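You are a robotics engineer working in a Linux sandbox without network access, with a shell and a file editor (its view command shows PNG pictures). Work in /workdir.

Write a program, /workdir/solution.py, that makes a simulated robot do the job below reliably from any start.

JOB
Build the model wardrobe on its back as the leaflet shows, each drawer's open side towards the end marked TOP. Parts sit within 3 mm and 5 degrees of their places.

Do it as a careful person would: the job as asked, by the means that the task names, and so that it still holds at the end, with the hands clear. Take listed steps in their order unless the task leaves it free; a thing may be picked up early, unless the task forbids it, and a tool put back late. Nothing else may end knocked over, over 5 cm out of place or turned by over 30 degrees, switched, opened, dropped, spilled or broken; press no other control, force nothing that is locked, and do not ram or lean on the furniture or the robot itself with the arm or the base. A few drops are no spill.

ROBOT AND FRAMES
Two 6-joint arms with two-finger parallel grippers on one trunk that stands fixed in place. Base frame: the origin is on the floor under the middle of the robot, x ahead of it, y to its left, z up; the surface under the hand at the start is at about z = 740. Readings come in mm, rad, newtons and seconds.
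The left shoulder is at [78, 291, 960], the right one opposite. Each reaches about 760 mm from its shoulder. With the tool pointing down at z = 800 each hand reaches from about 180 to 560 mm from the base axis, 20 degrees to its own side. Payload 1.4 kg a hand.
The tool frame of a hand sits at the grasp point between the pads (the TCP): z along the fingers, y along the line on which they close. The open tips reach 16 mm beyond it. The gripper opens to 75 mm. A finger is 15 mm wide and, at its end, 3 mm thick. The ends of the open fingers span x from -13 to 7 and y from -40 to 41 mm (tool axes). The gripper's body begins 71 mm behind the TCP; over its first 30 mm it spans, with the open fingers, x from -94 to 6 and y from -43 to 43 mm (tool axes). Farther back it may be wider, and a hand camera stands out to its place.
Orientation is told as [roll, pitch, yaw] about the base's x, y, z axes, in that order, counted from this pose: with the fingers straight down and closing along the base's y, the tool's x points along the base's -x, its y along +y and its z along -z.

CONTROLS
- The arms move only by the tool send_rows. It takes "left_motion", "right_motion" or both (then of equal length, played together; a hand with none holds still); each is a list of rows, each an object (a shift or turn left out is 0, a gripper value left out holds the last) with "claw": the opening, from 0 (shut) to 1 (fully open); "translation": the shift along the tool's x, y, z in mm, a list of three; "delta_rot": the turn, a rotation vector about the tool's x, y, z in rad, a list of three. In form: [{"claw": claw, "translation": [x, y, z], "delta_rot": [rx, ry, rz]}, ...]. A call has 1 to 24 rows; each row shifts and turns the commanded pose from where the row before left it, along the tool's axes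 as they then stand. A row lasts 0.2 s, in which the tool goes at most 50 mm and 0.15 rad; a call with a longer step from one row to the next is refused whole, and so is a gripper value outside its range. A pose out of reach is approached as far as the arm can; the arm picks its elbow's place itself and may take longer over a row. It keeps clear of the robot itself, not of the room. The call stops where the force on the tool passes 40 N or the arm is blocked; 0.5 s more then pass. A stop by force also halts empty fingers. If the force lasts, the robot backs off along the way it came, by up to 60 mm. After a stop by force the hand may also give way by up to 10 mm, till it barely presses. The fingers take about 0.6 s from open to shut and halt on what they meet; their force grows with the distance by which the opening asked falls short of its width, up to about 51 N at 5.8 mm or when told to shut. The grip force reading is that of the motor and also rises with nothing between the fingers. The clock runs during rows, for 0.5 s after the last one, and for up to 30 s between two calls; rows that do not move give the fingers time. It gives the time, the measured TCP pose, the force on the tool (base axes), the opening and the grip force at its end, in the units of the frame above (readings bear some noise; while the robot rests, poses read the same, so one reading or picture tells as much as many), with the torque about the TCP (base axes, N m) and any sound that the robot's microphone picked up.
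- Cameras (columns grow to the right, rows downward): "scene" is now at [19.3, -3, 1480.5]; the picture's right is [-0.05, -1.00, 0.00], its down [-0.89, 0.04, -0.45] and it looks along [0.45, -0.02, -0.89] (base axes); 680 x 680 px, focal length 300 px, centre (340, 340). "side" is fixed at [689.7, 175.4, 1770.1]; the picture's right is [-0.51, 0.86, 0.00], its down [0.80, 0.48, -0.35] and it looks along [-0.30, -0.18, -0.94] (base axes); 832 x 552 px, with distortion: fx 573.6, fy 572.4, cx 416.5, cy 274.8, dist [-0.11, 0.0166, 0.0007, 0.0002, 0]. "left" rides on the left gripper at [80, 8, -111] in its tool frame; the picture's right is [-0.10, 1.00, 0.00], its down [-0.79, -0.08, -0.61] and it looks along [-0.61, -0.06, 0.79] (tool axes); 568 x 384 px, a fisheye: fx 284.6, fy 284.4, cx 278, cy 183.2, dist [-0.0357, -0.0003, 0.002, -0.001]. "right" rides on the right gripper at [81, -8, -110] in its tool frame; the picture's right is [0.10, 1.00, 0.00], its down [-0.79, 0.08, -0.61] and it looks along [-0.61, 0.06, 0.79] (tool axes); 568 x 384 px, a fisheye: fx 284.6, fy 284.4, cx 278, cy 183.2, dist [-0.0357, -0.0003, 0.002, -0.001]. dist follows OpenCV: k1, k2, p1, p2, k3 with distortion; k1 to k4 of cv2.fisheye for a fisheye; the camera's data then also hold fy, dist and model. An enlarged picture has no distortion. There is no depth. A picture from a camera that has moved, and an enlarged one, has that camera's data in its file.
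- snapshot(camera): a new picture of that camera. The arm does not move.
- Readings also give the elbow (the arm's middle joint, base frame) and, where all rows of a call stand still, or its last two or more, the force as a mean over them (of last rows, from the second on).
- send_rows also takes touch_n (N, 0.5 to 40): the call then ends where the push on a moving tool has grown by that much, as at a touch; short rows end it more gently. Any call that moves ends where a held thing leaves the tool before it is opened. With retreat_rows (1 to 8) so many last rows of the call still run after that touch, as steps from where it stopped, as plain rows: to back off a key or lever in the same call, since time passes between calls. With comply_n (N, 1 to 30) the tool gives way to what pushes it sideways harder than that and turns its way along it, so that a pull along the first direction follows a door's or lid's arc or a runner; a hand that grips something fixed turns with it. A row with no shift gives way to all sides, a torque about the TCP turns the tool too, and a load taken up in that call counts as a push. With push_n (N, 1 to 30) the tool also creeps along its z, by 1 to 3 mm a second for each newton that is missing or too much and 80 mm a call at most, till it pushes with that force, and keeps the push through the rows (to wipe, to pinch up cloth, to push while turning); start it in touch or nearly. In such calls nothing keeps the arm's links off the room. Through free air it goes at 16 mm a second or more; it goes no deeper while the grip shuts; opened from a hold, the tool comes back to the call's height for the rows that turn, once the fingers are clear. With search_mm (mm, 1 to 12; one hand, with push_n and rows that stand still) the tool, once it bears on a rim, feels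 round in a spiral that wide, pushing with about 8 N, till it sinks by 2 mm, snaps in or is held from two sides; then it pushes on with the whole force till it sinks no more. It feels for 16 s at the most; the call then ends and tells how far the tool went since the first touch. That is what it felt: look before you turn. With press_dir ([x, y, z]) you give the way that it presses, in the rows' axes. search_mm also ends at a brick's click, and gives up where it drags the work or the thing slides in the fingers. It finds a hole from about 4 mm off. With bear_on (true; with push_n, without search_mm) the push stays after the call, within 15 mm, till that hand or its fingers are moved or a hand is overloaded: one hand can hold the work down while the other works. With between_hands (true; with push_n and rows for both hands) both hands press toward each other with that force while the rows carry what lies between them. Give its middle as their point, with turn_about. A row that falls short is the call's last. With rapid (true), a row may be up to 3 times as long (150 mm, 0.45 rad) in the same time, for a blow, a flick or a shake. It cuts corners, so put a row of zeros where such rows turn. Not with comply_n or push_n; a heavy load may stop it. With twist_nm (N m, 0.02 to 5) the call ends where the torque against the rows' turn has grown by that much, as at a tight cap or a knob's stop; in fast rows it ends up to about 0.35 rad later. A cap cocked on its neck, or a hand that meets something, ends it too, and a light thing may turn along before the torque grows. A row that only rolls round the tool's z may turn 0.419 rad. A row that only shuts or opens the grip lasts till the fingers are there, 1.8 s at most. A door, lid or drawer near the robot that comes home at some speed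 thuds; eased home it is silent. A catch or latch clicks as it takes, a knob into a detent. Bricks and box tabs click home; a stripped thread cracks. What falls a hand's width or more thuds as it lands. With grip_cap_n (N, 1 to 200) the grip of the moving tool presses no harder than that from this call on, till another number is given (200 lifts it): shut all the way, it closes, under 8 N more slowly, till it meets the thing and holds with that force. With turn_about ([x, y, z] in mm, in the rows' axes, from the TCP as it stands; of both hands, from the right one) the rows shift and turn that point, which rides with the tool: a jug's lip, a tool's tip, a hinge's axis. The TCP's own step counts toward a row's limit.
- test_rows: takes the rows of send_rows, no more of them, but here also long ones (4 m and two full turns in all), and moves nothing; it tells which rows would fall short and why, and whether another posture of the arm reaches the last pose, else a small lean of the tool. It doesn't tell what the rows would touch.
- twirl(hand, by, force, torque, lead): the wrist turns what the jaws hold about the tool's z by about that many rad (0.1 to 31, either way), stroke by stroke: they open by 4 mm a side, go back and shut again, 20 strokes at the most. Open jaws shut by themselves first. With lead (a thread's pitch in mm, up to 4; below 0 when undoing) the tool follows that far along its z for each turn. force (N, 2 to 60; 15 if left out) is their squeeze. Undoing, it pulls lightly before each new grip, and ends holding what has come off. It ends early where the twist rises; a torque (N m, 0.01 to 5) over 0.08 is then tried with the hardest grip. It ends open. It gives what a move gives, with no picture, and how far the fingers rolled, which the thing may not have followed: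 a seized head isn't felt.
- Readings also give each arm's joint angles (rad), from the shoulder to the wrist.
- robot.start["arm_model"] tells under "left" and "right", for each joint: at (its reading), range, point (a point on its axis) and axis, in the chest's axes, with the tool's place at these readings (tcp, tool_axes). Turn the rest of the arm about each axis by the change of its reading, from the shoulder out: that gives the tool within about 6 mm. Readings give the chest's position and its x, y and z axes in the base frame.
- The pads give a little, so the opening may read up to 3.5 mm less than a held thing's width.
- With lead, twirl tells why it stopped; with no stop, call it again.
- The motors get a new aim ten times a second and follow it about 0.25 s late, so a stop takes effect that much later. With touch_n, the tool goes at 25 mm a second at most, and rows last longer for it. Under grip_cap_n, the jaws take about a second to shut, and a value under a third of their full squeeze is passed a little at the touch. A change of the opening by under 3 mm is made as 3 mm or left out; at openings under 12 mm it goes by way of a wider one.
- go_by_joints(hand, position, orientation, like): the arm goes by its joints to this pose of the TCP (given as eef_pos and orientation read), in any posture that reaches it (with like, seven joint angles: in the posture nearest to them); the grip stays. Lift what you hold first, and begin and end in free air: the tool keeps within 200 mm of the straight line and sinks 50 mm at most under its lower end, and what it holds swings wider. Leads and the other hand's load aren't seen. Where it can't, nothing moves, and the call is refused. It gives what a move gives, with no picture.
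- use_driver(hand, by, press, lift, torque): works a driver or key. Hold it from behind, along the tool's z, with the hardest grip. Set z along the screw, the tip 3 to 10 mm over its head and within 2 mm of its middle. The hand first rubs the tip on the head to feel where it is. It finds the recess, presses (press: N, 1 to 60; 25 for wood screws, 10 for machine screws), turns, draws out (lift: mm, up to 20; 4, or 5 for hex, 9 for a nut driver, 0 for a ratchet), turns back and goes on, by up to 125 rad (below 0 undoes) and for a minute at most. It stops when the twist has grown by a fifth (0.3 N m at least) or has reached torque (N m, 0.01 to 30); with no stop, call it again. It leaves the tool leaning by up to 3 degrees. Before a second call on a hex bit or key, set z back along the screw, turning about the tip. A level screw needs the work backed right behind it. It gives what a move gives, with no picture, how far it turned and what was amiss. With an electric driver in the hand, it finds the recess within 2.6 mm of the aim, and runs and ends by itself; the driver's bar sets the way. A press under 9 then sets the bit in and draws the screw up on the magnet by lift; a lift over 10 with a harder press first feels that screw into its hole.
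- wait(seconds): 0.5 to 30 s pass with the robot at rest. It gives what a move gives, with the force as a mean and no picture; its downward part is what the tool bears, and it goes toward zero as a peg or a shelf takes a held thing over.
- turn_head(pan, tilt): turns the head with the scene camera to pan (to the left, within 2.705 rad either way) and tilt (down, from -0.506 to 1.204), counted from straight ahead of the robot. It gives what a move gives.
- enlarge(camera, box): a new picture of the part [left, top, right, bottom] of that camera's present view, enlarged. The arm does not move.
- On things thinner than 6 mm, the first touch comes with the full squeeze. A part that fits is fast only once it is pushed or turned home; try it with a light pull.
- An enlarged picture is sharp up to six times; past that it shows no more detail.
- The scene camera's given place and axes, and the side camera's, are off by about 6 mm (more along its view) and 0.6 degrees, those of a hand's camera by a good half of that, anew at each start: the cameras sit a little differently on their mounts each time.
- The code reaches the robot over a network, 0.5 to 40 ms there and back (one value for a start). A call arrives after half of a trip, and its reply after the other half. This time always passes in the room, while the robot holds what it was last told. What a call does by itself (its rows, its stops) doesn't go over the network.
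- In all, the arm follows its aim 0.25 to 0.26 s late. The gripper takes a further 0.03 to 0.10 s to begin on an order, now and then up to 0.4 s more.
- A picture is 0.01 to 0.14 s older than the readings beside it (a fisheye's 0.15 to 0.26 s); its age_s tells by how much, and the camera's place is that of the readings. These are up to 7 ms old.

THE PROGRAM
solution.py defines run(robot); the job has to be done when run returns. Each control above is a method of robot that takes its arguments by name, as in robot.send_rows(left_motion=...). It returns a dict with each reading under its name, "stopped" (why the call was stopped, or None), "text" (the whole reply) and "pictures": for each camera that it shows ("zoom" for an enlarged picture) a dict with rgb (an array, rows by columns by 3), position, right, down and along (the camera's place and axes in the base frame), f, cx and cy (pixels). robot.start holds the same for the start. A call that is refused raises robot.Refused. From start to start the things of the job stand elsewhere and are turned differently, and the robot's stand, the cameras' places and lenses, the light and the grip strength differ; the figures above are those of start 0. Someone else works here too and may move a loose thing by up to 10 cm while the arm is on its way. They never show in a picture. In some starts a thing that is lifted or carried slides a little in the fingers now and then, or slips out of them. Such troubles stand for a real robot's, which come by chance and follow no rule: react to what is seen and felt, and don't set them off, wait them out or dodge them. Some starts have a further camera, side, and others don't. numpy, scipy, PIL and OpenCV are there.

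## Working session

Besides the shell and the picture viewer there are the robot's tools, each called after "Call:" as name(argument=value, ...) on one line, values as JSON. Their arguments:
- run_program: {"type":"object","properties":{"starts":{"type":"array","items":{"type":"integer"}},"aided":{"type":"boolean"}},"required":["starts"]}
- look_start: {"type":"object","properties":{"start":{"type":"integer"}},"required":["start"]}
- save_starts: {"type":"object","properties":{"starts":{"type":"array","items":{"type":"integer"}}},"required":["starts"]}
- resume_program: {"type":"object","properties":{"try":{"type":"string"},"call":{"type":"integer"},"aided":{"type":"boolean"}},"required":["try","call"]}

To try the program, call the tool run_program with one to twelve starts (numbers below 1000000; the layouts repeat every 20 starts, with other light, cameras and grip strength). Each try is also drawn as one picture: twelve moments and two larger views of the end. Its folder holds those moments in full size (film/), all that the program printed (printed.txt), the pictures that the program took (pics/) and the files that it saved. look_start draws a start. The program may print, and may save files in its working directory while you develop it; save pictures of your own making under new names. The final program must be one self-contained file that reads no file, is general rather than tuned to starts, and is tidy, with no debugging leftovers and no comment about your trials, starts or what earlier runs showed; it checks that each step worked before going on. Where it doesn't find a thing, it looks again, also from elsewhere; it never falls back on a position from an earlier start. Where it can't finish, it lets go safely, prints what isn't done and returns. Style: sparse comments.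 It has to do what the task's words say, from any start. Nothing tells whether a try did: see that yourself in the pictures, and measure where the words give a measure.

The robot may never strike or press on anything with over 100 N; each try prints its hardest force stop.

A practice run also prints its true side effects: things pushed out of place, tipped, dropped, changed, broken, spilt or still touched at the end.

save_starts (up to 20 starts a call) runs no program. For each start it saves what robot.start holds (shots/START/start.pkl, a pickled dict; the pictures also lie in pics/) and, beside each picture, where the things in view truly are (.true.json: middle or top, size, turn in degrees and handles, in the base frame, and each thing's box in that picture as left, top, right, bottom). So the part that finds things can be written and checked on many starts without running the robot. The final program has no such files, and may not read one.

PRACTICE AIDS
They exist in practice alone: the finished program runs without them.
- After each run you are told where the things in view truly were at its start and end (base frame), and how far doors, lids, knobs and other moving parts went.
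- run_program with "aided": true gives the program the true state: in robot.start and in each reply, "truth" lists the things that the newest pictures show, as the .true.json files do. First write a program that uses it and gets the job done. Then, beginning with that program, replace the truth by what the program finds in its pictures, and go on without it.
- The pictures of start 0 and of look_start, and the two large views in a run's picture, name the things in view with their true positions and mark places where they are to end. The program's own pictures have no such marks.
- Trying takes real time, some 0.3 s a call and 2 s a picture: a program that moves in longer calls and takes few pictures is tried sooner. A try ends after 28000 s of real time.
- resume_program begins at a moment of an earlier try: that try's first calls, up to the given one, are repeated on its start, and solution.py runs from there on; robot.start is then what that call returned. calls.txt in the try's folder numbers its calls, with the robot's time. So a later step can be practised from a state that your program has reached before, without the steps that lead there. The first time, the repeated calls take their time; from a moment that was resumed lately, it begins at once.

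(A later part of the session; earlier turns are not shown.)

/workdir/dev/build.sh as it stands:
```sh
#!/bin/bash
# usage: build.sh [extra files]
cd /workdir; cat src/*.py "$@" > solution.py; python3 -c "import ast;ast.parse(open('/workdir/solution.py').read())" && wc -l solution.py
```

```bash
cd /workdir && ls runs/011_start1 | head -30; cut -c1-170 runs/011_start1/log.txt
```

```text
calls.txt
ck0104.pkl
ck0121.pkl
ck0159.pkl
ck0186.pkl
film
film.png
log.txt
o0014.jpg
o0017.jpg
o0020.jpg
o0025.jpg
o0028.jpg
o0031.jpg
o0034.jpg
o0050.jpg
o0053.jpg
o0056.jpg
o0059.jpg
o0075.jpg
o0078.jpg
o0081.jpg
o0084.jpg
o0091.jpg
o0094.jpg
o0097.jpg
o0100.jpg
o0109.jpg
o0112.jpg
o0115.jpg
  10    9   2 discover left rack 0.95 [460.85 206.47 743.96] -0.01
  10   11   4 discover right rack 0.95 [ 460.6  -243.84  744.95] -0.02
  10   13   6 discover back 0.97 [437.03 -16.42 744.11] -3.09
  10   16   9 discover stand 0.75 [464.16 418.52 739.82] -0.09
  10   20  13 discover door 0.74 [440.74 359.03 739.95] -0.72
  10   25  18 discover door 0.63 [250.88 304.06 739.77] 88.96
  10   28  21 discover drawer 0.91 [ 327.27 -388.74  739.98] 165.83
  10   32  25 discover drawer 0.9 [ 620.32 -509.04  740.03] 111.41
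  10   36  29 discover drawer 0.87 [ 295.46 -495.65  739.75] 46.32
  10   37  30 facing 41.0 0.88
  10   37  30 facing 60.0 0.7
  10   37  31 facing 2.0 -7.5
  10   38  31 missing []
  12   50  31 mount left [ 0.93 71.  ] [ 5.92 -2.93  1.46  0.   -0.    0.  ]
  14   52  32    obs e1 top 0.93 own 0.97/641  dh [ 1.1  4.2  0.4  0.8 -0.   2.9] 
  17   57  32    obs e1 top 0.93 own 0.98/602  dh [-1.5  0.5 -1.6  0.2 -0.1  0.1] 
  20   61  33    obs e1 top 0.95 own 0.97/640  dh [-1.2 -0.6 -0.5  0.2 -0.1 -0.3] 
  20   61  33 pull [-89.74  -2.23  -0.11] -3.12
  25   66  33    obs e1 top 0.84 own 0.99/237  dh [ 0.6  2.2 -1.1  0.2  0.2  0.2] 
  28   69  33    obs e1 top 0.79 own 1.00/163  dh [ 0.6  0.7 -0.1  0.  -0.2  0.2] 
  31   71  33    obs e1 top 0.81 own 1.00/139  dh [ 0.2 -0.4 -0.3 -0.  -0.1 -0. ] 
  34   73  34    obs e0 top 0.89 own 1.00/143  dh [-0.7 -0.5  0.1  0.2  0.1 -0.1] 
  34   73  34 hook [ 0.33 -0.99  2.71 -0.   -0.    0.  ]
  35   76  34 pulled [ 0.4 -1.5  0.2] [-97.73   0.21  -3.47   0.01  -0.01  -0.  ] [-2.32 -2.68  2.76 -0.01  0.    0.  ]
  46   88  37 discover back 0.99 [403.86 -18.13 740.15] -1.69
  46   88  37 pull [-55.86   0.73  -0.15] -1.69
  50   94  38    obs e1 top 0.93 own 0.98/249  dh [-0.3  0.7 -0.1 -0.   0.1  0. ] 
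  53   97  38    obs e1 top 0.99 own 1.00/160  dh [ 0.6  0.5 -0.2 -0.1  0.1 -0.1] 
  56   99  38    obs e1 top 0.98 own 1.00/144  dh [-0.2 -0.1 -0.1  0.1 -0.1 -0.1] 
  59  101  38    obs e0 top 0.95 own 1.00/143  dh [ 0.2 -0.   0.   0.1  0.  -0. ] 
  59  101  38 hook [ 0.27 -0.65  1.34 -0.   -0.    0.  ]
  60  103  38 pulled [ 6.  -0.8  1.6] [-36.96  -5.8    2.71  -0.03  -0.1   -0.  ] [-28.97   6.73  -2.41   0.03   0.1    0.  ]
  71  115  41 discover back 0.99 [374.01 -20.46 740.21] -0.55
  71  115  41 pull [-26.01   3.07  -0.21] -0.55
  75  121  42    obs e1 top 0.97 own 0.98/258  dh [-0.8  0.1 -0.6  0.   0.   0.1] 
  78  123  42    obs e1 top 0.97 own 1.00/161  dh [ 0.   0.   0.2 -0.  -0.1 -0.1] 
  81  125  42    obs e1 top 0.97 own 1.00/141  dh [-0.2 -0.  -0.1  0.  -0.1  0. ] 
  84  128  42    obs e0 top 0.87 own 0.99/142  dh [ 0.4 -0.5  0.6  0.1  0.1 -0.1] 
  84  128  42 hook [ 0.3  -1.59  1.27 -0.   -0.    0.  ]
  85  129  42 pulled [ 4.6 -1.7 -0.4] [-15.21  -0.99   1.23  -0.03  -0.07  -0.  ] [-21.74   5.62  -0.92   0.02   0.07   0.  ]
  88  131  42 pull [-17.18   3.44   0.  ] 0.1
  91  134  43    obs e1 top 0.96 own 0.98/252  dh [-1.9 -0.4 -0.3  0.   0.  -0.2] 
  94  136  43    obs e1 top 0.96 own 1.00/159  dh [ 1.   0.3 -0.1 -0.  -0.1 -0.1] 
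  97  138  43    obs e1 top 0.94 own 1.00/136  dh [ 0.2  0.1 -0.1 -0.2  0.1  0.2] 
 100  140  43    obs e0 top 0.83 own 1.00/143  dh [ 0.3  0.  -0.1  0.3 -0.   0.1] 
 100  140  43 hook [-0.49  0.32  0.04  0.01  0.    0.01]
 101  141  43 pulled [ 4.  -0.1  0.6] [-8.28 -0.51  1.14 -0.02 -0.07 -0.01] [-18.19   4.81   0.75   0.01   0.06   0.  ]
 104  144  43 CHECKPOINT hanging side
 104  144  43 PLAN hanging side left 1.6 [-2.55  0.   56.87] [ 0.17  0.   -0.98] [0. 1. 0.]
 109  149  44    obs e1 top 0.87 own 0.78/774  dh [ 0.3 -1.4  1.8 -0.6  0.3 -0.2] 
 109  149  44 pick hanging side 35.03 [  0.99 276.  ] [  4.03   2.47 -65.49   0.93  -0.62   0.94]
 112  151  44    obs e0 top 0.86 own 0.78/743  dh [ 0.3  0.   0.2 -0.  -0.   0. ] 
 112  151  44 pick hanging side 0 [  0.99 277.  ] [  0.79  -0.04 -35.58   0.08  -0.24  -0.  ]
 115  153  44    obs e0 top 0.83 own 0.80/716  dh [ 0.4  0.8 -0.1  0.1 -0.   0.2] 
 115  154  44 pick hanging side 0 [  0.97 281.  ] [ 0.37  0.29  0.41  0.1  -0.09 -0.18]
 117  155  44 gripped 8.5
 121  161  45    obs e1 top 0.84 own 0.80/764 held 0.95/208 dh [-0.5 -0.6 -0.8 -0.1  0.2 -0.1] [ 0.2  0.2  0.   0.3 -0.2 -0.1]
 121  161  45 lifted [  0.95 208.  ] [-0.59 -0.08 -0.36 -0.3  -0.16  0.2 ]
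 121  161  45 CHECKPOINT picked hanging side
 124  165  45    obs e1 top 0.78 own 0.74/419 held 1.00/234 dh [ 1.5  1.4  1.7  0.  -0.1  0.4] [-0.4 -0.2  0.4 -0.2  0.2  0. ]
 124  165  45 hover [ 2.3  -2.77 26.74  2.17 -1.38 34.74]
 127  169  46    obs e2 top 0.94 own 0.85/380 held 0.96/194 dh [ 0.2  0.1 -0.1 -0.   0.1  0. ] [-0.3 -0.1  0.1 -0.   0.1  0. ]
 127  169  46 above [4 2 8] [ 5.05 -5.9   0.7   4.94 -5.41  8.05] [ 0.   0.1 -0.9]
 130  172  46    obs e0 top 0.95 own 0.85/426 held 0.92/205 dh [-0.1 -0.1 -0.2  0.1 -0.   0. ] [ 0.2 -0.  -0.  -0.  -0.1 -0.1]
 130  172  46 above [4 2 8] [ 4.3  -3.73  0.8   4.25 -3.49  5.76] [-1.6  0.6  0. ]
 133  174  46    obs e0 top 0.96 own 0.88/449 held 0.95/210 dh [ 0.5  0.5 -0.2  0.  -0.2  0. ] [-0.1  0.   0.1  0.   0.   0.1]
 133  174  46 above [4 2 8] [ 4.26 -2.66  0.66  4.18 -2.09  6.79] [-1.5  1.2  0.1]
 136  177  46    obs e0 top 0.96 own 0.90/499 held 0.96/214 dh [-0.4 -0.2 -0.5 -0.   0.1 -0. ] [-0.3  0.1  0.2  0.   0.1  0. ]
 136  177  46 above [4 2 8] [3.19 1.42 1.72 3.12 1.51 7.59] [ 0.3 -0.7 -1.1]
 139  180  47    obs e0 top 0.97 own 0.85/454 held 0.94/185 dh [-0.8 -1.4  0.6 -0.1 -0.  -0.1] [ 0.5 -0.  -0.3  0.  -0.2 -0. ]
 139  180  47 below [ 4.  -3.5  3. ] [ 4.53 -0.41 -3.35  4.47 -0.37  2.01] [ 0.1 -0.3  0.1]
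 142  183  47    obs e0 top 0.95 own 0.87/410 held 0.94/168 dh [-0.2 -0.5 -0.1 -0.  -0.1 -0.1] [-0.3  0.2  0.3  0.   0.1 -0.1]
 142  183  47 above [-1.  -3.5  2. ] [ 3.39 -0.01 -6.11  3.28  0.27  1.05] [-1.6  0.3 -0.9]
 145  186  47    obs e0 top 0.94 own 0.89/436 held 0.92/172 dh [ 0.6  0.6 -0.7 -0.1  0.2  0.1] [-0.6  0.  -0.1  0.   0.8  0. ]
 145  186  47 below [-0.5 -7.5 -7.5] [ 2.89  0.13 -6.7   2.79  0.1   0.23] [ 0.7 -0.2  4.7]
 148  189  47    obs e0 top 0.96 own 0.88/430 held 0.94/163 dh [ 0.4  0.4  0.1 -0.1 -0.1  0. ] [-0.9 -0.   0.1 -0.   0.9  0.1]
 148  189  47 below [-0.5 -7.5 -7.5] [ 3.07 -0.36 -6.75  2.96  0.26  0.4 ] [ 2.2 -0.9  3.2]
 151  192  47    obs e0 top 0.95 own 0.89/455 held 0.93/164 dh [-0.5 -0.5  0.4  0.1 -0.  -0. ] [-0.  -0.1 -0.  -0.1  0.  -0.1]
 151  192  48 above [-1.  -3.5  2. ] [ 3.15 -0.29 -6.45  3.01  0.11  1.85] [-0.2  1.2 -1.3]
 154  195  48    obs e0 top 0.96 own 0.88/479 held 0.92/187 dh [ 0.5  0.4 -0.7 -0.1 -0.1 -0.2] [-0.2 -0.   0.1  0.   0.   0.1]
 154  195  48 below [-0.5 -7.5 -7.5] [-0.54 -0.04 -6.97 -0.54 -0.6  -6.81] [-0.1 -0.4  1.8]
 159  200  48    obs e1 top 0.93 own 0.91/584  dh [-0.7 -1.1 -0.5  0.1 -0.2 -0.1] 
 159  200  48 SEATED hanging side [  0.95 232.  ] [-0.11 -0.11  0.26 -0.14  0.22 -0.12]
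 159  200  48 CHECKPOINT drawer side
 159  200  48 PLAN drawer side right 1.67 [-2.55  0.   56.87] [ 0.17  0.   -0.98] [0. 1. 0.]
 162  206  48 mount right [ 0.92 68.  ] [ 2.19 -1.14 -0.08 -0.    0.    0.  ]
 164  208  49    obs e1 top 0.93 own 0.97/586  dh [-1.4  4.9  0.5  0.8 -1.5  0.5] 
 167  212  49    obs e1 top 0.93 own 0.97/582  dh [ 0.   0.5 -1.6  0.  -0.2 -0.1] 
 170  216  50    obs e1 top 0.93 own 0.97/496  dh [-1.4  0.9  0.5 -0.  -0.1  0.3] 
 174  220  50    obs e1 top 0.94 own 0.90/939  dh [-1.7 -0.   1.2  0.2 -0.   0.2] 
 174  220  50 pick drawer side 35.03 [  0.98 309.  ] [  6.24   0.41 -65.42   0.2   -0.47  -0.29]
 177  222  50    obs e0 top 0.91 own 0.91/969  dh [-0.1 -0.3 -0.2  0.1 -0.1  0.1] 
 177  222  50 pick drawer side 0 [  0.98 321.  ] [ -0.56  -0.6  -36.    -0.1   -0.02  -0.02]
 180  225  50    obs e0 top 0.91 own 0.91/828  dh [-0.1 -0.1  0.3  0.1 -0.  -0.1] 
 180  225  50 pick drawer side 0 [  0.96 333.  ] [-0.12 -0.27 -1.27 -0.06  0.1  -0.07]
 182  226  50 gripped 8.5
 186  231  51    obs e1 top 0.91 own 0.89/915 held 0.94/286 dh [ 0.1 -1.3 -0.5  0.1  0.1 -0.1] [ 0.2 -0.3  0.2 -0.3 -0.2 -0. ]
 186  231  51 lifted [  0.94 286.  ] [-0.1   0.02  0.58  0.27  0.06 -0.03]
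 186  231  51 CHECKPOINT picked drawer side
 189  236  51    obs e1 top 0.94 own 0.86/603 held 0.89/231 dh [ 0.1 -1.4  0.6  0.1 -0.1 -0.2] [ 0.1  0.2  0.   0.1 -0.1  0. ]
 189  236  51 hover [ 3.36  0.79 25.56  3.25  0.87 32.84]
 192  239  51    obs e0 top 0.94 own 0.89/622 held 0.94/276 dh [ 0.1 -0.4  0.2 -0.1  0.1 -0.1] [-0.   0.  -0.   0.1 -0.   0. ]
 192  239  51 above [4 2 8] [4.99 0.61 0.67 4.88 0.77 8.05] [ 0.1 -0.4 -0.6]
 195  242  52    obs e0 top 0.94 own 0.87/550 held 0.93/230 dh [ 0.1 -0.  -0.3  0.   0.   0. ] [-0.1  0.   0.   0.   0.   0. ]
 195  242  52 above [4 2 8] [ 5.22 -0.03  0.87  5.12  0.39  7.67] [ 0.  -0.8 -1.2]
 198  245  52    obs e0 top 0.94 own 0.89/552 held 0.94/217 dh [-0.1  0.4 -0.1  0.1 -0.   0. ] [-0. -0. -0. -0.  0.  0.]
 198  245  52 below [ 4.  -3.5  3. ] [ 3.81  0.11 -2.63  3.75 -0.42  2.88] [ 0.2  0.5 -1.3]
 201  248  52    obs e0 top 0.94 own 0.87/530 held 0.92/216 dh [-0.8  0.8  0.1 -0.  -0.   0.1] [-0.1  0.1  0.   0.1  0.   0. ]
 201  248  52 above [-1.  -3.5  2. ] [ 3.8  -0.59 -6.35  3.68  0.58  1.32] [-1.5 -1.5 -0.1]
 204  251  52    obs e0 top 0.93 own 0.87/543 held 0.92/215 dh [ 0.   0.4  0.3 -0.   0.   0.1] [ 0.1  0.  -0.   0.  -0.  -0. ]
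 204  251  52 above [-1.  -3.5  2. ] [-0.33 -0.49 -5.32 -0.42  0.24  1.5 ] [-1.6 -0.6 -0.8]
 207  255  53    obs e0 top 0.94 own 0.91/557 held 0.94/207 dh [ 0.8 -1.6 -0.6  0.1 -0.  -0. ] [ 0.3 -0.1 -0.1 -0.1 -0.2 -0. ]
 207  255  53 below [-0.5 -7.5 -7.5] [-0.8  -0.31 -6.51 -0.8  -0.02 -5.69] [-0.3  0.6  1.4]
 212  260  53    obs e1 top 0.93 own 0.93/701  dh [-0.3  0.9  0.3 -0.2  0.  -0.1] 
 212  260  53 SEATED drawer side [  0.99 260.  ] [ 0.34  0.07  0.1   0.08 -0.03 -0.04]
```

```bash
cd /workdir && echo '{"upto":17}' > dev/cfg.json && dev/build.sh dev/devtools.py
```

```text
1633 solution.py
```

Call:
run_program(starts=[0,1,2])

```text
start 0: the program ran to its end; ended at 240 s after 195 calls; force stops 0; side effects: none; picture: runs/012_start0/film.png
truly, at the start (base frame, mm): grooved back panel middle [381.0, -9.0, 747.0], turned -90.0 degrees; hanging bay side middle [413.0, 145.0, 782.0], turned -90.0 degrees; drawer bay side middle [413.0, -225.0, 782.0], turned -90.0 degrees; model floor board middle [413.0, 185.0, 782.0], turned -90.0 degrees; model roof board middle [413.0, 225.0, 782.0], turned -90.0 degrees; model divider middle [413.0, -185.0, 782.0], turned -90.0 degrees; model clothes rail middle [415.0, 414.0, 762.0], turned -90.0 degrees; long model shelf middle [337.0, 265.0, 774.0], turned -90.0 degrees; long model shelf middle [489.0, 265.0, 774.0], turned -90.0 degrees; short model shelf middle [340.0, -265.0, 774.0], turned -90.0 degrees; short model shelf middle [486.0, -265.0, 774.0], turned -90.0 degrees; short model shelf middle [340.0, -305.0, 774.0], turned -90.0 degrees; short model shelf middle [486.0, -305.0, 774.0], turned -90.0 degrees; model drawer insert middle [367.0, -440.0, 776.0], turned 172.0 degrees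; model drawer insert middle [606.0, -302.0, 776.0], turned -42.0 degrees; model drawer insert middle [533.0, -402.0, 776.0], turned 132.0 degrees
truly, at the end (base frame, mm): grooved back panel middle [360.0, -15.0, 747.0], turned -87.0 degrees; hanging bay side middle [356.0, 93.0, 782.0], turned -87.0 degrees; drawer bay side middle [410.0, -226.0, 782.0], turned -90.0 degrees; model floor board middle [413.0, 185.0, 782.0], turned -90.0 degrees; model roof board middle [413.0, 225.0, 782.0], turned -90.0 degrees; model divider middle [413.0, -185.0, 782.0], turned -90.0 degrees; model clothes rail middle [415.0, 414.0, 762.0], turned -90.0 degrees; long model shelf middle [337.0, 265.0, 774.0], turned -90.0 degrees; long model shelf middle [489.0, 265.0, 774.0], turned -90.0 degrees; short model shelf middle [340.0, -265.0, 774.0], turned -90.0 degrees; short model shelf middle [486.0, -265.0, 774.0], turned -90.0 degrees; short model shelf middle [340.0, -305.0, 774.0], turned -90.0 degrees; short model shelf middle [486.0, -305.0, 774.0], turned -90.0 degrees; model drawer insert middle [367.0, -440.0, 776.0], turned 172.0 degrees; model drawer insert middle [606.0, -302.0, 776.0], turned -42.0 degrees; model drawer insert middle [533.0, -402.0, 776.0], turned 132.0 degrees
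CRASH Trouble('the right arm stopped: stopped in row 6 (right hand): the held thing left the tool; the commanded pose is now the measured one')

start 1: the program ran to its end; ended at 629 s after 689 calls; force stops 0; side effects: mw plinth is still touched; mw plinth does not stay where it was left; mw side a does not stay where it was left; mw side b does not stay where it was left; picture: runs/012_start1/film.png
truly, at the start (base frame, mm): grooved back panel middle [439.0, -18.0, 747.0], turned -93.0 degrees; hanging bay side middle [463.0, 145.0, 782.0], turned -90.0 degrees; drawer bay side middle [463.0, -225.0, 782.0], turned -90.0 degrees; model floor board middle [463.0, 185.0, 782.0], turned -90.0 degrees; model roof board middle [463.0, 225.0, 782.0], turned -90.0 degrees; model divider middle [463.0, -185.0, 782.0], turned -90.0 degrees; model clothes rail middle [465.0, 414.0, 762.0], turned -90.0 degrees; long model shelf middle [387.0, 265.0, 774.0], turned -90.0 degrees; long model shelf middle [539.0, 265.0, 774.0], turned -90.0 degrees; short model shelf middle [390.0, -265.0, 774.0], turned -90.0 degrees; short model shelf middle [536.0, -265.0, 774.0], turned -90.0 degrees; short model shelf middle [390.0, -305.0, 774.0], turned -90.0 degrees; short model shelf middle [536.0, -305.0, 774.0], turned -90.0 degrees; model drawer insert middle [328.0, -390.0, 776.0], turned -14.0 degrees; model drawer insert middle [297.0, -496.0, 776.0], turned -133.0 degrees; model drawer insert middle [621.0, -510.0, 776.0], turned 111.0 degrees
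truly, at the end (base frame, mm): grooved back panel middle [365.0, -23.0, 747.0], turned -91.0 degrees; hanging bay side middle [367.0, 92.0, 783.0], turned -91.0 degrees; drawer bay side middle [363.0, -138.0, 782.0], turned -91.0 degrees; model floor board middle [250.0, -23.0, 789.0], turned -1.0 degrees; model roof board middle [479.0, -25.0, 782.0], turned -1.0 degrees; model divider middle [463.0, -185.0, 782.0], turned -90.0 degrees; model clothes rail middle [465.0, 414.0, 762.0], turned -90.0 degrees; long model shelf middle [387.0, 265.0, 774.0], turned -90.0 degrees; long model shelf middle [539.0, 265.0, 774.0], turned -90.0 degrees; short model shelf middle [390.0, -265.0, 774.0], turned -90.0 degrees; short model shelf middle [536.0, -265.0, 774.0], turned -90.0 degrees; short model shelf middle [390.0, -305.0, 774.0], turned -90.0 degrees; short model shelf middle [536.0, -305.0, 774.0], turned -90.0 degrees; model drawer insert middle [328.0, -390.0, 776.0], turned -14.0 degrees; model drawer insert middle [297.0, -496.0, 776.0], turned -133.0 degrees; model drawer insert middle [621.0, -510.0, 776.0], turned 111.0 degrees
CRASH Trouble("the floor doesn't go in")

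start 2: the program ran to its end; ended at 495 s after 506 calls; force stops 0; side effects: mw plinth is still touched; picture: runs/012_start2/film.png
truly, at the start (base frame, mm): grooved back panel middle [401.0, -31.0, 747.0], turned -89.0 degrees; hanging bay side middle [413.0, 145.0, 782.0], turned -90.0 degrees; drawer bay side middle [413.0, -225.0, 782.0], turned -90.0 degrees; model floor board middle [413.0, 185.0, 782.0], turned -90.0 degrees; model roof board middle [413.0, 225.0, 782.0], turned -90.0 degrees; model divider middle [413.0, -185.0, 782.0], turned -90.0 degrees; model clothes rail middle [415.0, 414.0, 762.0], turned -90.0 degrees; long model shelf middle [337.0, 265.0, 774.0], turned -90.0 degrees; long model shelf middle [489.0, 265.0, 774.0], turned -90.0 degrees; short model shelf middle [340.0, -265.0, 774.0], turned -90.0 degrees; short model shelf middle [486.0, -265.0, 774.0], turned -90.0 degrees; short model shelf middle [340.0, -305.0, 774.0], turned -90.0 degrees; short model shelf middle [486.0, -305.0, 774.0], turned -90.0 degrees; model drawer insert middle [306.0, -481.0, 776.0], turned 105.0 degrees; model drawer insert middle [432.0, -382.0, 776.0], turned -173.0 degrees; model drawer insert middle [391.0, -475.0, 776.0], turned -73.0 degrees
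truly, at the end (base frame, mm): grooved back panel middle [358.0, -32.0, 747.0], turned -88.0 degrees; hanging bay side middle [354.0, 77.0, 783.0], turned -88.0 degrees; drawer bay side middle [362.0, -144.0, 782.0], turned -88.0 degrees; model floor board middle [243.0, -35.0, 782.0], turned 2.0 degrees; model roof board middle [473.0, -28.0, 782.0], turned 2.0 degrees; model divider middle [413.0, -185.0, 782.0], turned -90.0 degrees; model clothes rail middle [415.0, 414.0, 762.0], turned -90.0 degrees; long model shelf middle [337.0, 265.0, 774.0], turned -90.0 degrees; long model shelf middle [489.0, 265.0, 774.0], turned -90.0 degrees; short model shelf middle [340.0, -265.0, 774.0], turned -90.0 degrees; short model shelf middle [486.0, -265.0, 774.0], turned -90.0 degrees; short model shelf middle [340.0, -305.0, 774.0], turned -90.0 degrees; short model shelf middle [486.0, -305.0, 774.0], turned -90.0 degrees; model drawer insert middle [306.0, -481.0, 776.0], turned 105.0 degrees; model drawer insert middle [432.0, -382.0, 776.0], turned -173.0 degrees; model drawer insert middle [391.0, -475.0, 776.0], turned -73.0 degrees
CRASH Trouble("the floor doesn't go in")
```

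```bash
cd /workdir && tail -22 runs/012_start0/log.txt | cut -c1-170; echo; awk '/CHECKPOINT roof/{f=1} f' runs/012_start2/log.txt | grep -v '   obs' | cut -c1-150 | head -120
```

```text
  File "solution.py", line 1631, in run
    else: _run(robot)
          ~~~~^^^^^^^
  File "solution.py", line 1574, in run
    job.build()
    ~~~~~~~~~^^
  File "solution.py", line 1560, in build
    self.fit_in(*STEPS[self.done])
    ~~~~~~~~~~~^^^^^^^^^^^^^^^^^^^
  File "solution.py", line 1537, in fit_in
    self.pick(part, grip)
    ~~~~~~~~~^^^^^^^^^^^^
  File "solution.py", line 1436, in pick
    arm.line(shifted(arm.hand.local, UP * max(CRUISE - 15 - part.world[2, 3], 5)))
    ~~~~~~~~^^^^^^^^^^^^^^^^^^^^^^^^^^^^^^^^^^^^^^^^^^^^^^^^^^^^^^^^^^^^^^^^^^^^^^
  File "solution.py", line 833, in line
    self.send([self.led(blend(start, target, s), lead) for s in ease(count)])
    ~~~~~~~~~^^^^^^^^^^^^^^^^^^^^^^^^^^^^^^^^^^^^^^^^^^^^^^^^^^^^^^^^^^^^^^^^
  File "solution.py", line 813, in send
    raise Trouble(f"the {self.side} arm stopped: {reply['stopped']}")
<run_path>.Trouble: the right arm stopped: stopped in row 6 (right hand): the held thing left the tool; the commanded pose is now the measured one


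 228  262  48 CHECKPOINT roof
 228  263  48 PLAN roof left 9.92 [-1.   0.  55.9] [ 0.  0. -1.] [0. 1. 0.]
 233  269  48 pick roof 36.0 [  0.98 229.  ] [  5.34  -2.92 -66.22   0.39  -0.27  -0.37]
 236  272  49 pick roof 0 [  0.99 184.  ] [ -0.12  -0.91 -37.73  -0.08   0.31  -0.29]
 239  274  49 pick roof 0 [  0.98 203.  ] [-0.56 -0.56 -1.82 -0.02  0.54 -0.12]
 242  276  49 pick roof 0 [  0.98 205.  ] [ 2.58 -0.93  2.35 -0.14 -0.41 -0.08]
 245  278  49 pick roof 0 [  0.98 202.  ] [ 2.   -0.64  1.77 -0.12 -0.35 -0.07]
 248  280  49 gripped 8.5
 252  284  50 lifted [  0.98 178.  ] [-2.05  0.26 -1.61  0.8  -0.32  0.02]
 252  284  50 CHECKPOINT picked roof
 258  293  51 set down 4 [2.28 0.86 3.16 0.2  0.02 0.18]
 261  295  51 set down -2 [ 1.89  0.7   0.36  0.15 -0.01  0.19]
 264  298  51 PLAN roof right 3.27 [-14.02   0.    57.33] [ 0.34  0.   -0.94] [0. 1. 0.]
 271  306  52 pick roof 34.57 [  0.97 215.  ] [ -0.13   0.78 -60.93  -0.2   -0.42   0.09]
 274  308  52 pick roof 0 [  0.97 224.  ] [ -1.65   0.08 -36.28  -0.2   -0.03   0.16]
 277  311  52 pick roof 0 [  0.89 217.  ] [-1.4   0.18 -0.3  -0.21 -0.01  0.17]
 279  312  52 gripped 8.5
 283  317  53 lifted [  0.79 177.  ] [ 1.29  0.04  0.75 -0.1  -0.3  -0.27]
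 283  317  53 CHECKPOINT picked roof
 287  323  53 hover [ 6.69 -0.7  30.27  6.   -0.49 35.09]
 293  329  54 above [ 5.5 -5.   5. ] [ 3.09  2.41 -6.6   2.29  1.85  0.78] [ 1.2  0.2 -0.7]
 296  331  54 above [ 5.5 -5.   5. ] [ 3.87  0.75 -6.51  3.02  0.17  1.69] [-0.3 -0.1 -1. ]
 299  334  54 above [ 5.5 -5.   5. ] [ 5.03  0.29 -4.37  4.15  0.72  5.03] [-0.7 -0.1 -0.6]
 302  337  55 below [-1.5 -5.   5. ] [  0.26  -0.07 -10.04  -0.71   0.86  -0.86] [1.9 0.5 0. ]
 305  340  55 above [-1.5 -5.   2. ] [-2.62  0.24 -7.77 -3.84  0.48 -1.52] [ 0.5 -0.6 -1. ]
 308  342  55 above [-1.5 -5.   2. ] [ 0.02 -0.16 -5.26 -2.3  -1.92  1.99] [1.9 0.6 0.4]
 311  345  56 above [-1.5 -5.   2. ] [ 0.04  0.4  -6.04 -2.66 -0.59  0.58] [2.5 0.9 0. ]
 314  348  56 above [-1.5 -5.   2. ] [ 0.02  0.31 -6.23 -2.77 -0.24  0.31] [ 0.8  0.8 -0.5]
 317  351  56 below [-1 -7 -4] [ 0.25  0.41 -7.52 -4.3   0.33 -5.17] [-0.6 -0.9 -0.5]
 320  354  56 down -18.9 [  1.22  -0.01 -20.03  -3.74  -0.36 -20.37] [ 0.5 -0.4 -0.6]
 323  357  57 down -38.9 [  2.64   0.37 -40.15  -2.5    0.43 -40.25] [ 1.   0.2 -1.9]
 326  361  57 down -58.9 [  3.04   0.42 -57.39  -1.84   0.13 -57.38] [ 0.3  0.3 -0.1]
 329  363  57 above [  0.  -59.9 -59.9] [  3.21   0.21 -60.29  -1.36   0.34 -60.47] [-1.  -1.7 -0.5]
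 332  367  57 below [  0.  -69.9 -69.9] [  3.95   0.26 -67.29  -0.35   0.15 -67.4 ] [-0.8 -0.9  2.3]
 337  371  58 SEATED roof [  0.97 227.  ] [-0.15 -2.43  0.52 -2.48  0.15 -0.06]
 337  371  58 CHECKPOINT floor
 337  372  58 PLAN floor left 6.61 [-1.   0.  55.9] [ 0.  0. -1.] [0. 1. 0.]
 343  379  59 pick floor 36.0 [  0.97 196.  ] [  2.91  -2.23 -67.47  -0.24  -0.61  -0.43]
 346  382  59 pick floor 0 [  0.98 199.  ] [ -1.43  -0.58 -37.02  -0.15  -0.25  -0.2 ]
 349  384  59 pick floor 0 [  0.9 201. ] [-0.81 -0.7  -0.84 -0.01 -0.03 -0.16]
 351  386  59 gripped 8.5
 355  390  60 lifted [  0.97 197.  ] [1.2  0.01 0.64 0.45 0.1  0.11]
 355  390  60 CHECKPOINT picked floor
 362  401  61 set down 4 [-1.59 -1.24  2.31 -0.1   0.    0.56]
 365  404  61 set down -2 [-1.54 -0.84  0.68  0.    0.05  0.33]
 368  407  61 PLAN floor left 0.05 [ 1.  -0.  55.9] [ 0.  0. -1.] [-0. -1.  0.]
 373  413  62 pick floor 36.0 [  0.98 221.  ] [  0.7    2.2  -56.69  -0.3   -0.47   0.62]
 376  415  62 pick floor 0 [  0.98 211.  ] [ -0.23   1.86 -37.33   0.05  -0.1    0.18]
 379  418  62 pick floor 0 [  0.96 165.  ] [-0.57  0.13 -1.7   0.04 -0.05 -0.05]
 382  420  62 pick floor 0 [  1. 200.] [-0.66 -1.    0.5  -0.2   0.15 -0.14]
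 384  422  62 gripped 8.5
 388  428  63 lifted [  0.97 164.  ] [ 1.5   0.19 -0.79  0.72  0.12 -0.02]
 388  428  63 CHECKPOINT picked floor
 392  436  63 hover [ 5.28  0.6  31.46  3.46  2.86 34.14]
 398  442  64 above [ 5.5 -5.   5. ] [ 5.14  0.3  -6.38  1.55  2.21  3.28] [ 0.4 -0.9 -0.4]
 401  446  64 below [-1.5 -5.   5. ] [-0.58  1.05 -7.15 -4.1   1.43  1.97] [ 0.2 -1.7 -0.4]
 404  449  64 above [-1.5 -5.   2. ] [-1.97 -1.68 -9.35 -6.    0.44 -3.08] [-1.   0.6 -0.7]
 407  452  64 below [-1 -7 -4] [-0.78  0.93 -9.59 -5.38  1.09 -8.5 ] [-0.1  1.2 -0.8]
 410  455  65 down -18.9 [ -1.09   1.44 -20.61  -3.66   1.55 -21.08] [-0.3  1.  -0.7]
 413  459  65 down -38.9 [ -2.3   -1.12 -34.89  -6.88  -0.63 -36.34] [0.6 0.3 1.2]
 416  462  65 down -58.9 [ -3.42  -0.91 -48.47  -6.9   -1.72 -53.29] [0.5 0.  1.5]
 419  466  65 above [  0.  -59.9 -59.9] [ -4.36  -0.48 -51.48  -7.2   -1.67 -54.2 ] [-0.2 -1.9  6.2]
 422  471  65 below [  0.  -69.9 -69.9] [ -4.73  -0.71 -51.7  -10.35  -1.79 -54.36] [0.2 0.8 8.9]
 425  476  65 below [  0.  -69.9 -69.9] [ -4.47  -0.61 -52.74 -10.85  -1.69 -54.74] [-1.2  0.6 10. ]
 428  480  66 above [  0.  -59.9 -59.9] [ -1.99  -0.13 -52.48  -5.61  -0.46 -59.32] [-0.8 -0.4  1.8]
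 431  485  66 below [  0.  -69.9 -69.9] [ -2.16  -0.73 -61.67  -4.36  -0.81 -62.09] [-0.1 -1.8  9.6]
 434  489  66 below [  0.  -69.9 -69.9] [ -2.2   -0.95 -60.32  -4.12  -0.52 -62.87] [-1.8  2.2  6.7]
 437  492  66 above [  0.  -59.9 -59.9] [ -2.72  -1.09 -59.96  -4.61  -0.75 -62.72] [ 0.7 -0.4 -0.1]
 440  497  66 below [  0.  -69.9 -69.9] [ -2.21  -0.84 -60.07  -3.99  -0.9  -62.91] [ 0.  -0.4  7.4]
 443  501  67 below [  0.  -69.9 -69.9] [ -4.2   -0.36 -57.34  -5.26  -0.9  -61.77] [-0.3  1.4  6.9]
 446  505  67 above [  0.  -59.9 -59.9] [ -3.37  -0.87 -59.48  -4.53  -0.95 -62.17] [ 1.  -2.4  2.4]
 449  509  67 below [  0.  -69.9 -69.9] [ -3.65  -0.9  -59.14  -3.73  -0.65 -62.23] [ 0.6 -0.3  6.1]
 452  514  67 below [  0.  -69.9 -69.9] [ -4.65  -0.11 -55.55  -5.95  -1.14 -60.87] [0.2 0.  7.9]
 455  517  67 above [  0.  -59.9 -59.9] [ -2.51  -1.09 -59.55  -4.17  -1.28 -61.15] [ 1.  -1.9  2.8]
 458  522  67 below [  0.  -69.9 -69.9] [ -4.21   0.09 -58.29  -6.63  -1.62 -60.84] [-1.   0.1  5.6]
 461  526  68 below [  0.  -69.9 -69.9] [ -3.11  -0.27 -59.37  -4.63  -1.3  -61.36] [-0.5  0.1  8.8]
 464  529  68 above [  0.  -59.9 -59.9] [ -2.31  -1.28 -60.62  -3.95  -0.82 -61.85] [-1.2  2.3 -0.6]
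 467  534  68 below [  0.  -69.9 -69.9] [ -1.72  -0.51 -58.65  -6.68  -1.56 -61.3 ] [-0.2  0.6  5.7]
 470  538  68 below [  0.  -69.9 -69.9] [ -3.82  -0.96 -59.27  -4.82  -0.89 -61.55] [-0.5  0.5  8.6]
 473  542  68 above [  0.  -59.9 -59.9] [ -3.27  -0.73 -59.43  -4.37  -0.73 -61.77] [0.  0.8 1.1]
 476  546  69 below [  0.  -69.9 -69.9] [ -2.54  -0.79 -60.23  -3.44  -0.91 -62.28] [ 0.3 -0.1  6.4]
 479  550  69 below [  0.  -69.9 -69.9] [ -3.17  -0.6  -58.06  -6.14  -1.46 -61.49] [ 0.2 -0.3  8.1]
 482  553  69 above [  0.  -59.9 -59.9] [ -1.7   -0.54 -59.18  -7.94  -1.54 -61.82] [ 0.8 -1.2  2.6]
 485  557  69 below [  0.  -69.9 -69.9] [ -0.67  -1.31 -60.79  -7.69  -1.29 -62.17] [-0.3 -0.6  7.2]
 488  561  69 below [  0.  -69.9 -69.9] [  2.3   -2.62 -67.88  -3.8   -0.17 -64.99] [-0.2  0.4  8.4]
 491  565  69 above [  0.  -59.9 -59.9] [ -0.02  -2.   -60.47  -7.3   -1.5  -62.58] [-1.1  1.2 -2.3]
 494  569  70 below [  0.  -69.9 -69.9] [  0.55  -1.23 -61.95  -5.75  -1.19 -63.92] [-1.8  0.1  5.6]
 497  573  70 below [  0.  -69.9 -69.9] [ -0.49  -1.2  -60.24  -5.9   -1.27 -63.37] [-0.3  0.8  8.1]
 500  576  70 above [  0.  -59.9 -59.9] [ -0.2   -1.03 -59.95  -6.24  -1.25 -63.28] [ 0.7 -0.5  1.3]
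 503  580  70 below [  0.  -69.9 -69.9] [  0.39  -0.9  -60.65  -6.39  -1.11 -63.34] [ 0.3 -0.5  8.1]
 506  584  70 below [  0.  -69.9 -69.9] [ -0.04  -0.81 -60.62  -7.22  -1.21 -63.37] [ 1.  -0.3  7.9]
 506  584  70 Traceback (most recent call last):
  File "solution.py", line 1631, in run
    else: _run(robot)
          ~~~~^^^^^^^
  File "solution.py", line 1574, in run
    job.build()
    ~~~~~~~~~^^
  File "solution.py", line 1560, in build
    self.fit_in(*STEPS[self.done])
    ~~~~~~~~~~~^^^^^^^^^^^^^^^^^^^
  File "solution.py", line 1543, in fit_in
    self.insert(arm, inv(bench.back.world) @ fitting[0][1])
    ~~~~~~~~~~~^^^^^^^^^^^^^^^^^^^^^^^^^^^^^^^^^^^^^^^^^^^^
  File "solution.py", line 1514, in insert
    self.gate(arm, mouth, (0, floor + 8, floor + 8), (0, floor - 2, floor - 2), [], lambda e: e[:, 2].max() < floor + 1)
    ~~~~~~~~~^^^^^^^^^^^^^^^^^^^^^^^^^^^^^^^^^^^^^^^^^^^^^^^^^^^^^^^^^^^^^^^^^^^^^^^^^^^^^^^^^^^^^^^^^^^^^^^^^^^^^^^^^^^
  File "solution.py", line 1490, in gate
    raise Trouble(f"the {mouth.part.name} doesn't go in")
<run_path>.Trouble: the floor doesn't go in
```

View /workdir/runs/012_start2/film.png

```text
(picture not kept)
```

```bash
cd /workdir && cat > dev/stack.py <<'E'
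import sys,cv2,numpy as np
out=sys.argv[1]; k=float(sys.argv[2]); cols=int(sys.argv[3]); ims=[]
for f in sys.argv[4:]:
    im=cv2.resize(cv2.imread(f),None,fx=k,fy=k,interpolation=cv2.INTER_AREA); cv2.putText(im,f.split('/')[-1],(4,14),0,0.5,(0,255,255),1); ims.append(im)
while len(ims)%cols: ims.append(ims[0]*0)
cv2.imwrite(out,np.vstack([np.hstack(ims[i:i+cols]) for i in range(0,len(ims),cols)]))
E
python3 dev/stack.py /tmp/a.png 1 1 runs/012_start2/o0392.jpg runs/012_start2/o0410.jpg; python3 dev/stack.py /tmp/b.png 1 1 runs/012_start2/o0416.jpg runs/012_start2/o0506.jpg; awk '$1>=388 && $1<=425' runs/012_start2/log.txt | grep obs | cut -c1-150
```

```text
 388  428  63    obs e1 top 0.82 own 0.93/508 held 0.97/164 dh [-0.  -0.4 -0.3  0.1 -0.  -0.1] [0.1 0.5 0.5 0.7 0.  0. ]
 392  436  63    obs e1 top 0.92 own 0.86/325 held 1.00/81 dh [ 0.2 -1.   0.5  0.4 -0.1  0.3] [ 1.3  1.2  2.4  1.1 -1.3 -0.2]
 395  440  63    obs e0 top 0.94 own 0.87/301 held 0.97/84 dh [-0.2 -0.1  0.3  0.3 -0.  -0. ] [-0.   0.   0.   0.  -0.1  0. ]
 398  442  64    obs e0 top 0.94 own 0.88/301 held 0.98/85 dh [-0.5  0.4 -0.8 -0.4  0.1 -0.1] [ 0.   0.   0.2  0.  -0.1  0. ]
 401  446  64    obs e0 top 0.96 own 0.87/281 held 0.98/84 dh [-0.2 -0.2  0.5  0.1  0.   0. ] [ 0.   0.  -0.   0.  -0.1  0. ]
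 404  449  64    obs e0 top 0.97 own 0.88/261 held 0.96/78 dh [ 0.7  0.3  0.1 -0.3  0.1  0.1] [ 0.  -0.   0.2 -0.  -0.1  0. ]
 407  452  64    obs e0 top 0.93 own 0.86/257 held 0.96/80 dh [ 0.8 -0.1 -0.2  0.1 -0.1  0.2] [-0.  -0.   0.2  0.  -0.1 -0. ]
 410  455  65    obs e0 top 0.98 own 0.86/249 held 0.96/79 dh [ 0.9  0.8  0.1 -0.1  0.4  0. ] [ 0.  0.  0. -0.  0.  0.]
 413  459  65    obs e0 top 0.98 own 0.92/250 held 0.95/78 dh [-0.  -0.   0.1  0.1 -0.2  0.2] [-0.   0.   0.1 -0.  -0.  -0. ]
 416  462  65    obs e0 top 0.83 own 0.92/176 held 0.98/44 dh [-0.7 -1.1  2.3  0.6 -0.  -0. ] [-0.   0.  -0.1 -0.   0.  -0. ]
 419  466  65    obs e0 top 0.83 own 0.93/181 held 0.98/47 dh [ 0.1 -0.8  0.2 -0.1  0.1 -0.2] [-0.  -0.  -0.3  0.   0.2  0. ]
 422  471  65    obs e0 top 0.82 own 0.90/206 held 1.00/64 dh [ 0.2  1.7  1.3  0.2  0.2 -0.1] [ 0.  -0.  -0.3  0.   0.2  0. ]
 425  476  65    obs e0 top 0.81 own 0.90/205 held 1.00/64 dh [ 0.2 -0.1  0.  -0.2  0.1 -0. ] [-0.   0.  -0.2 -0.   0.1  0. ]
```

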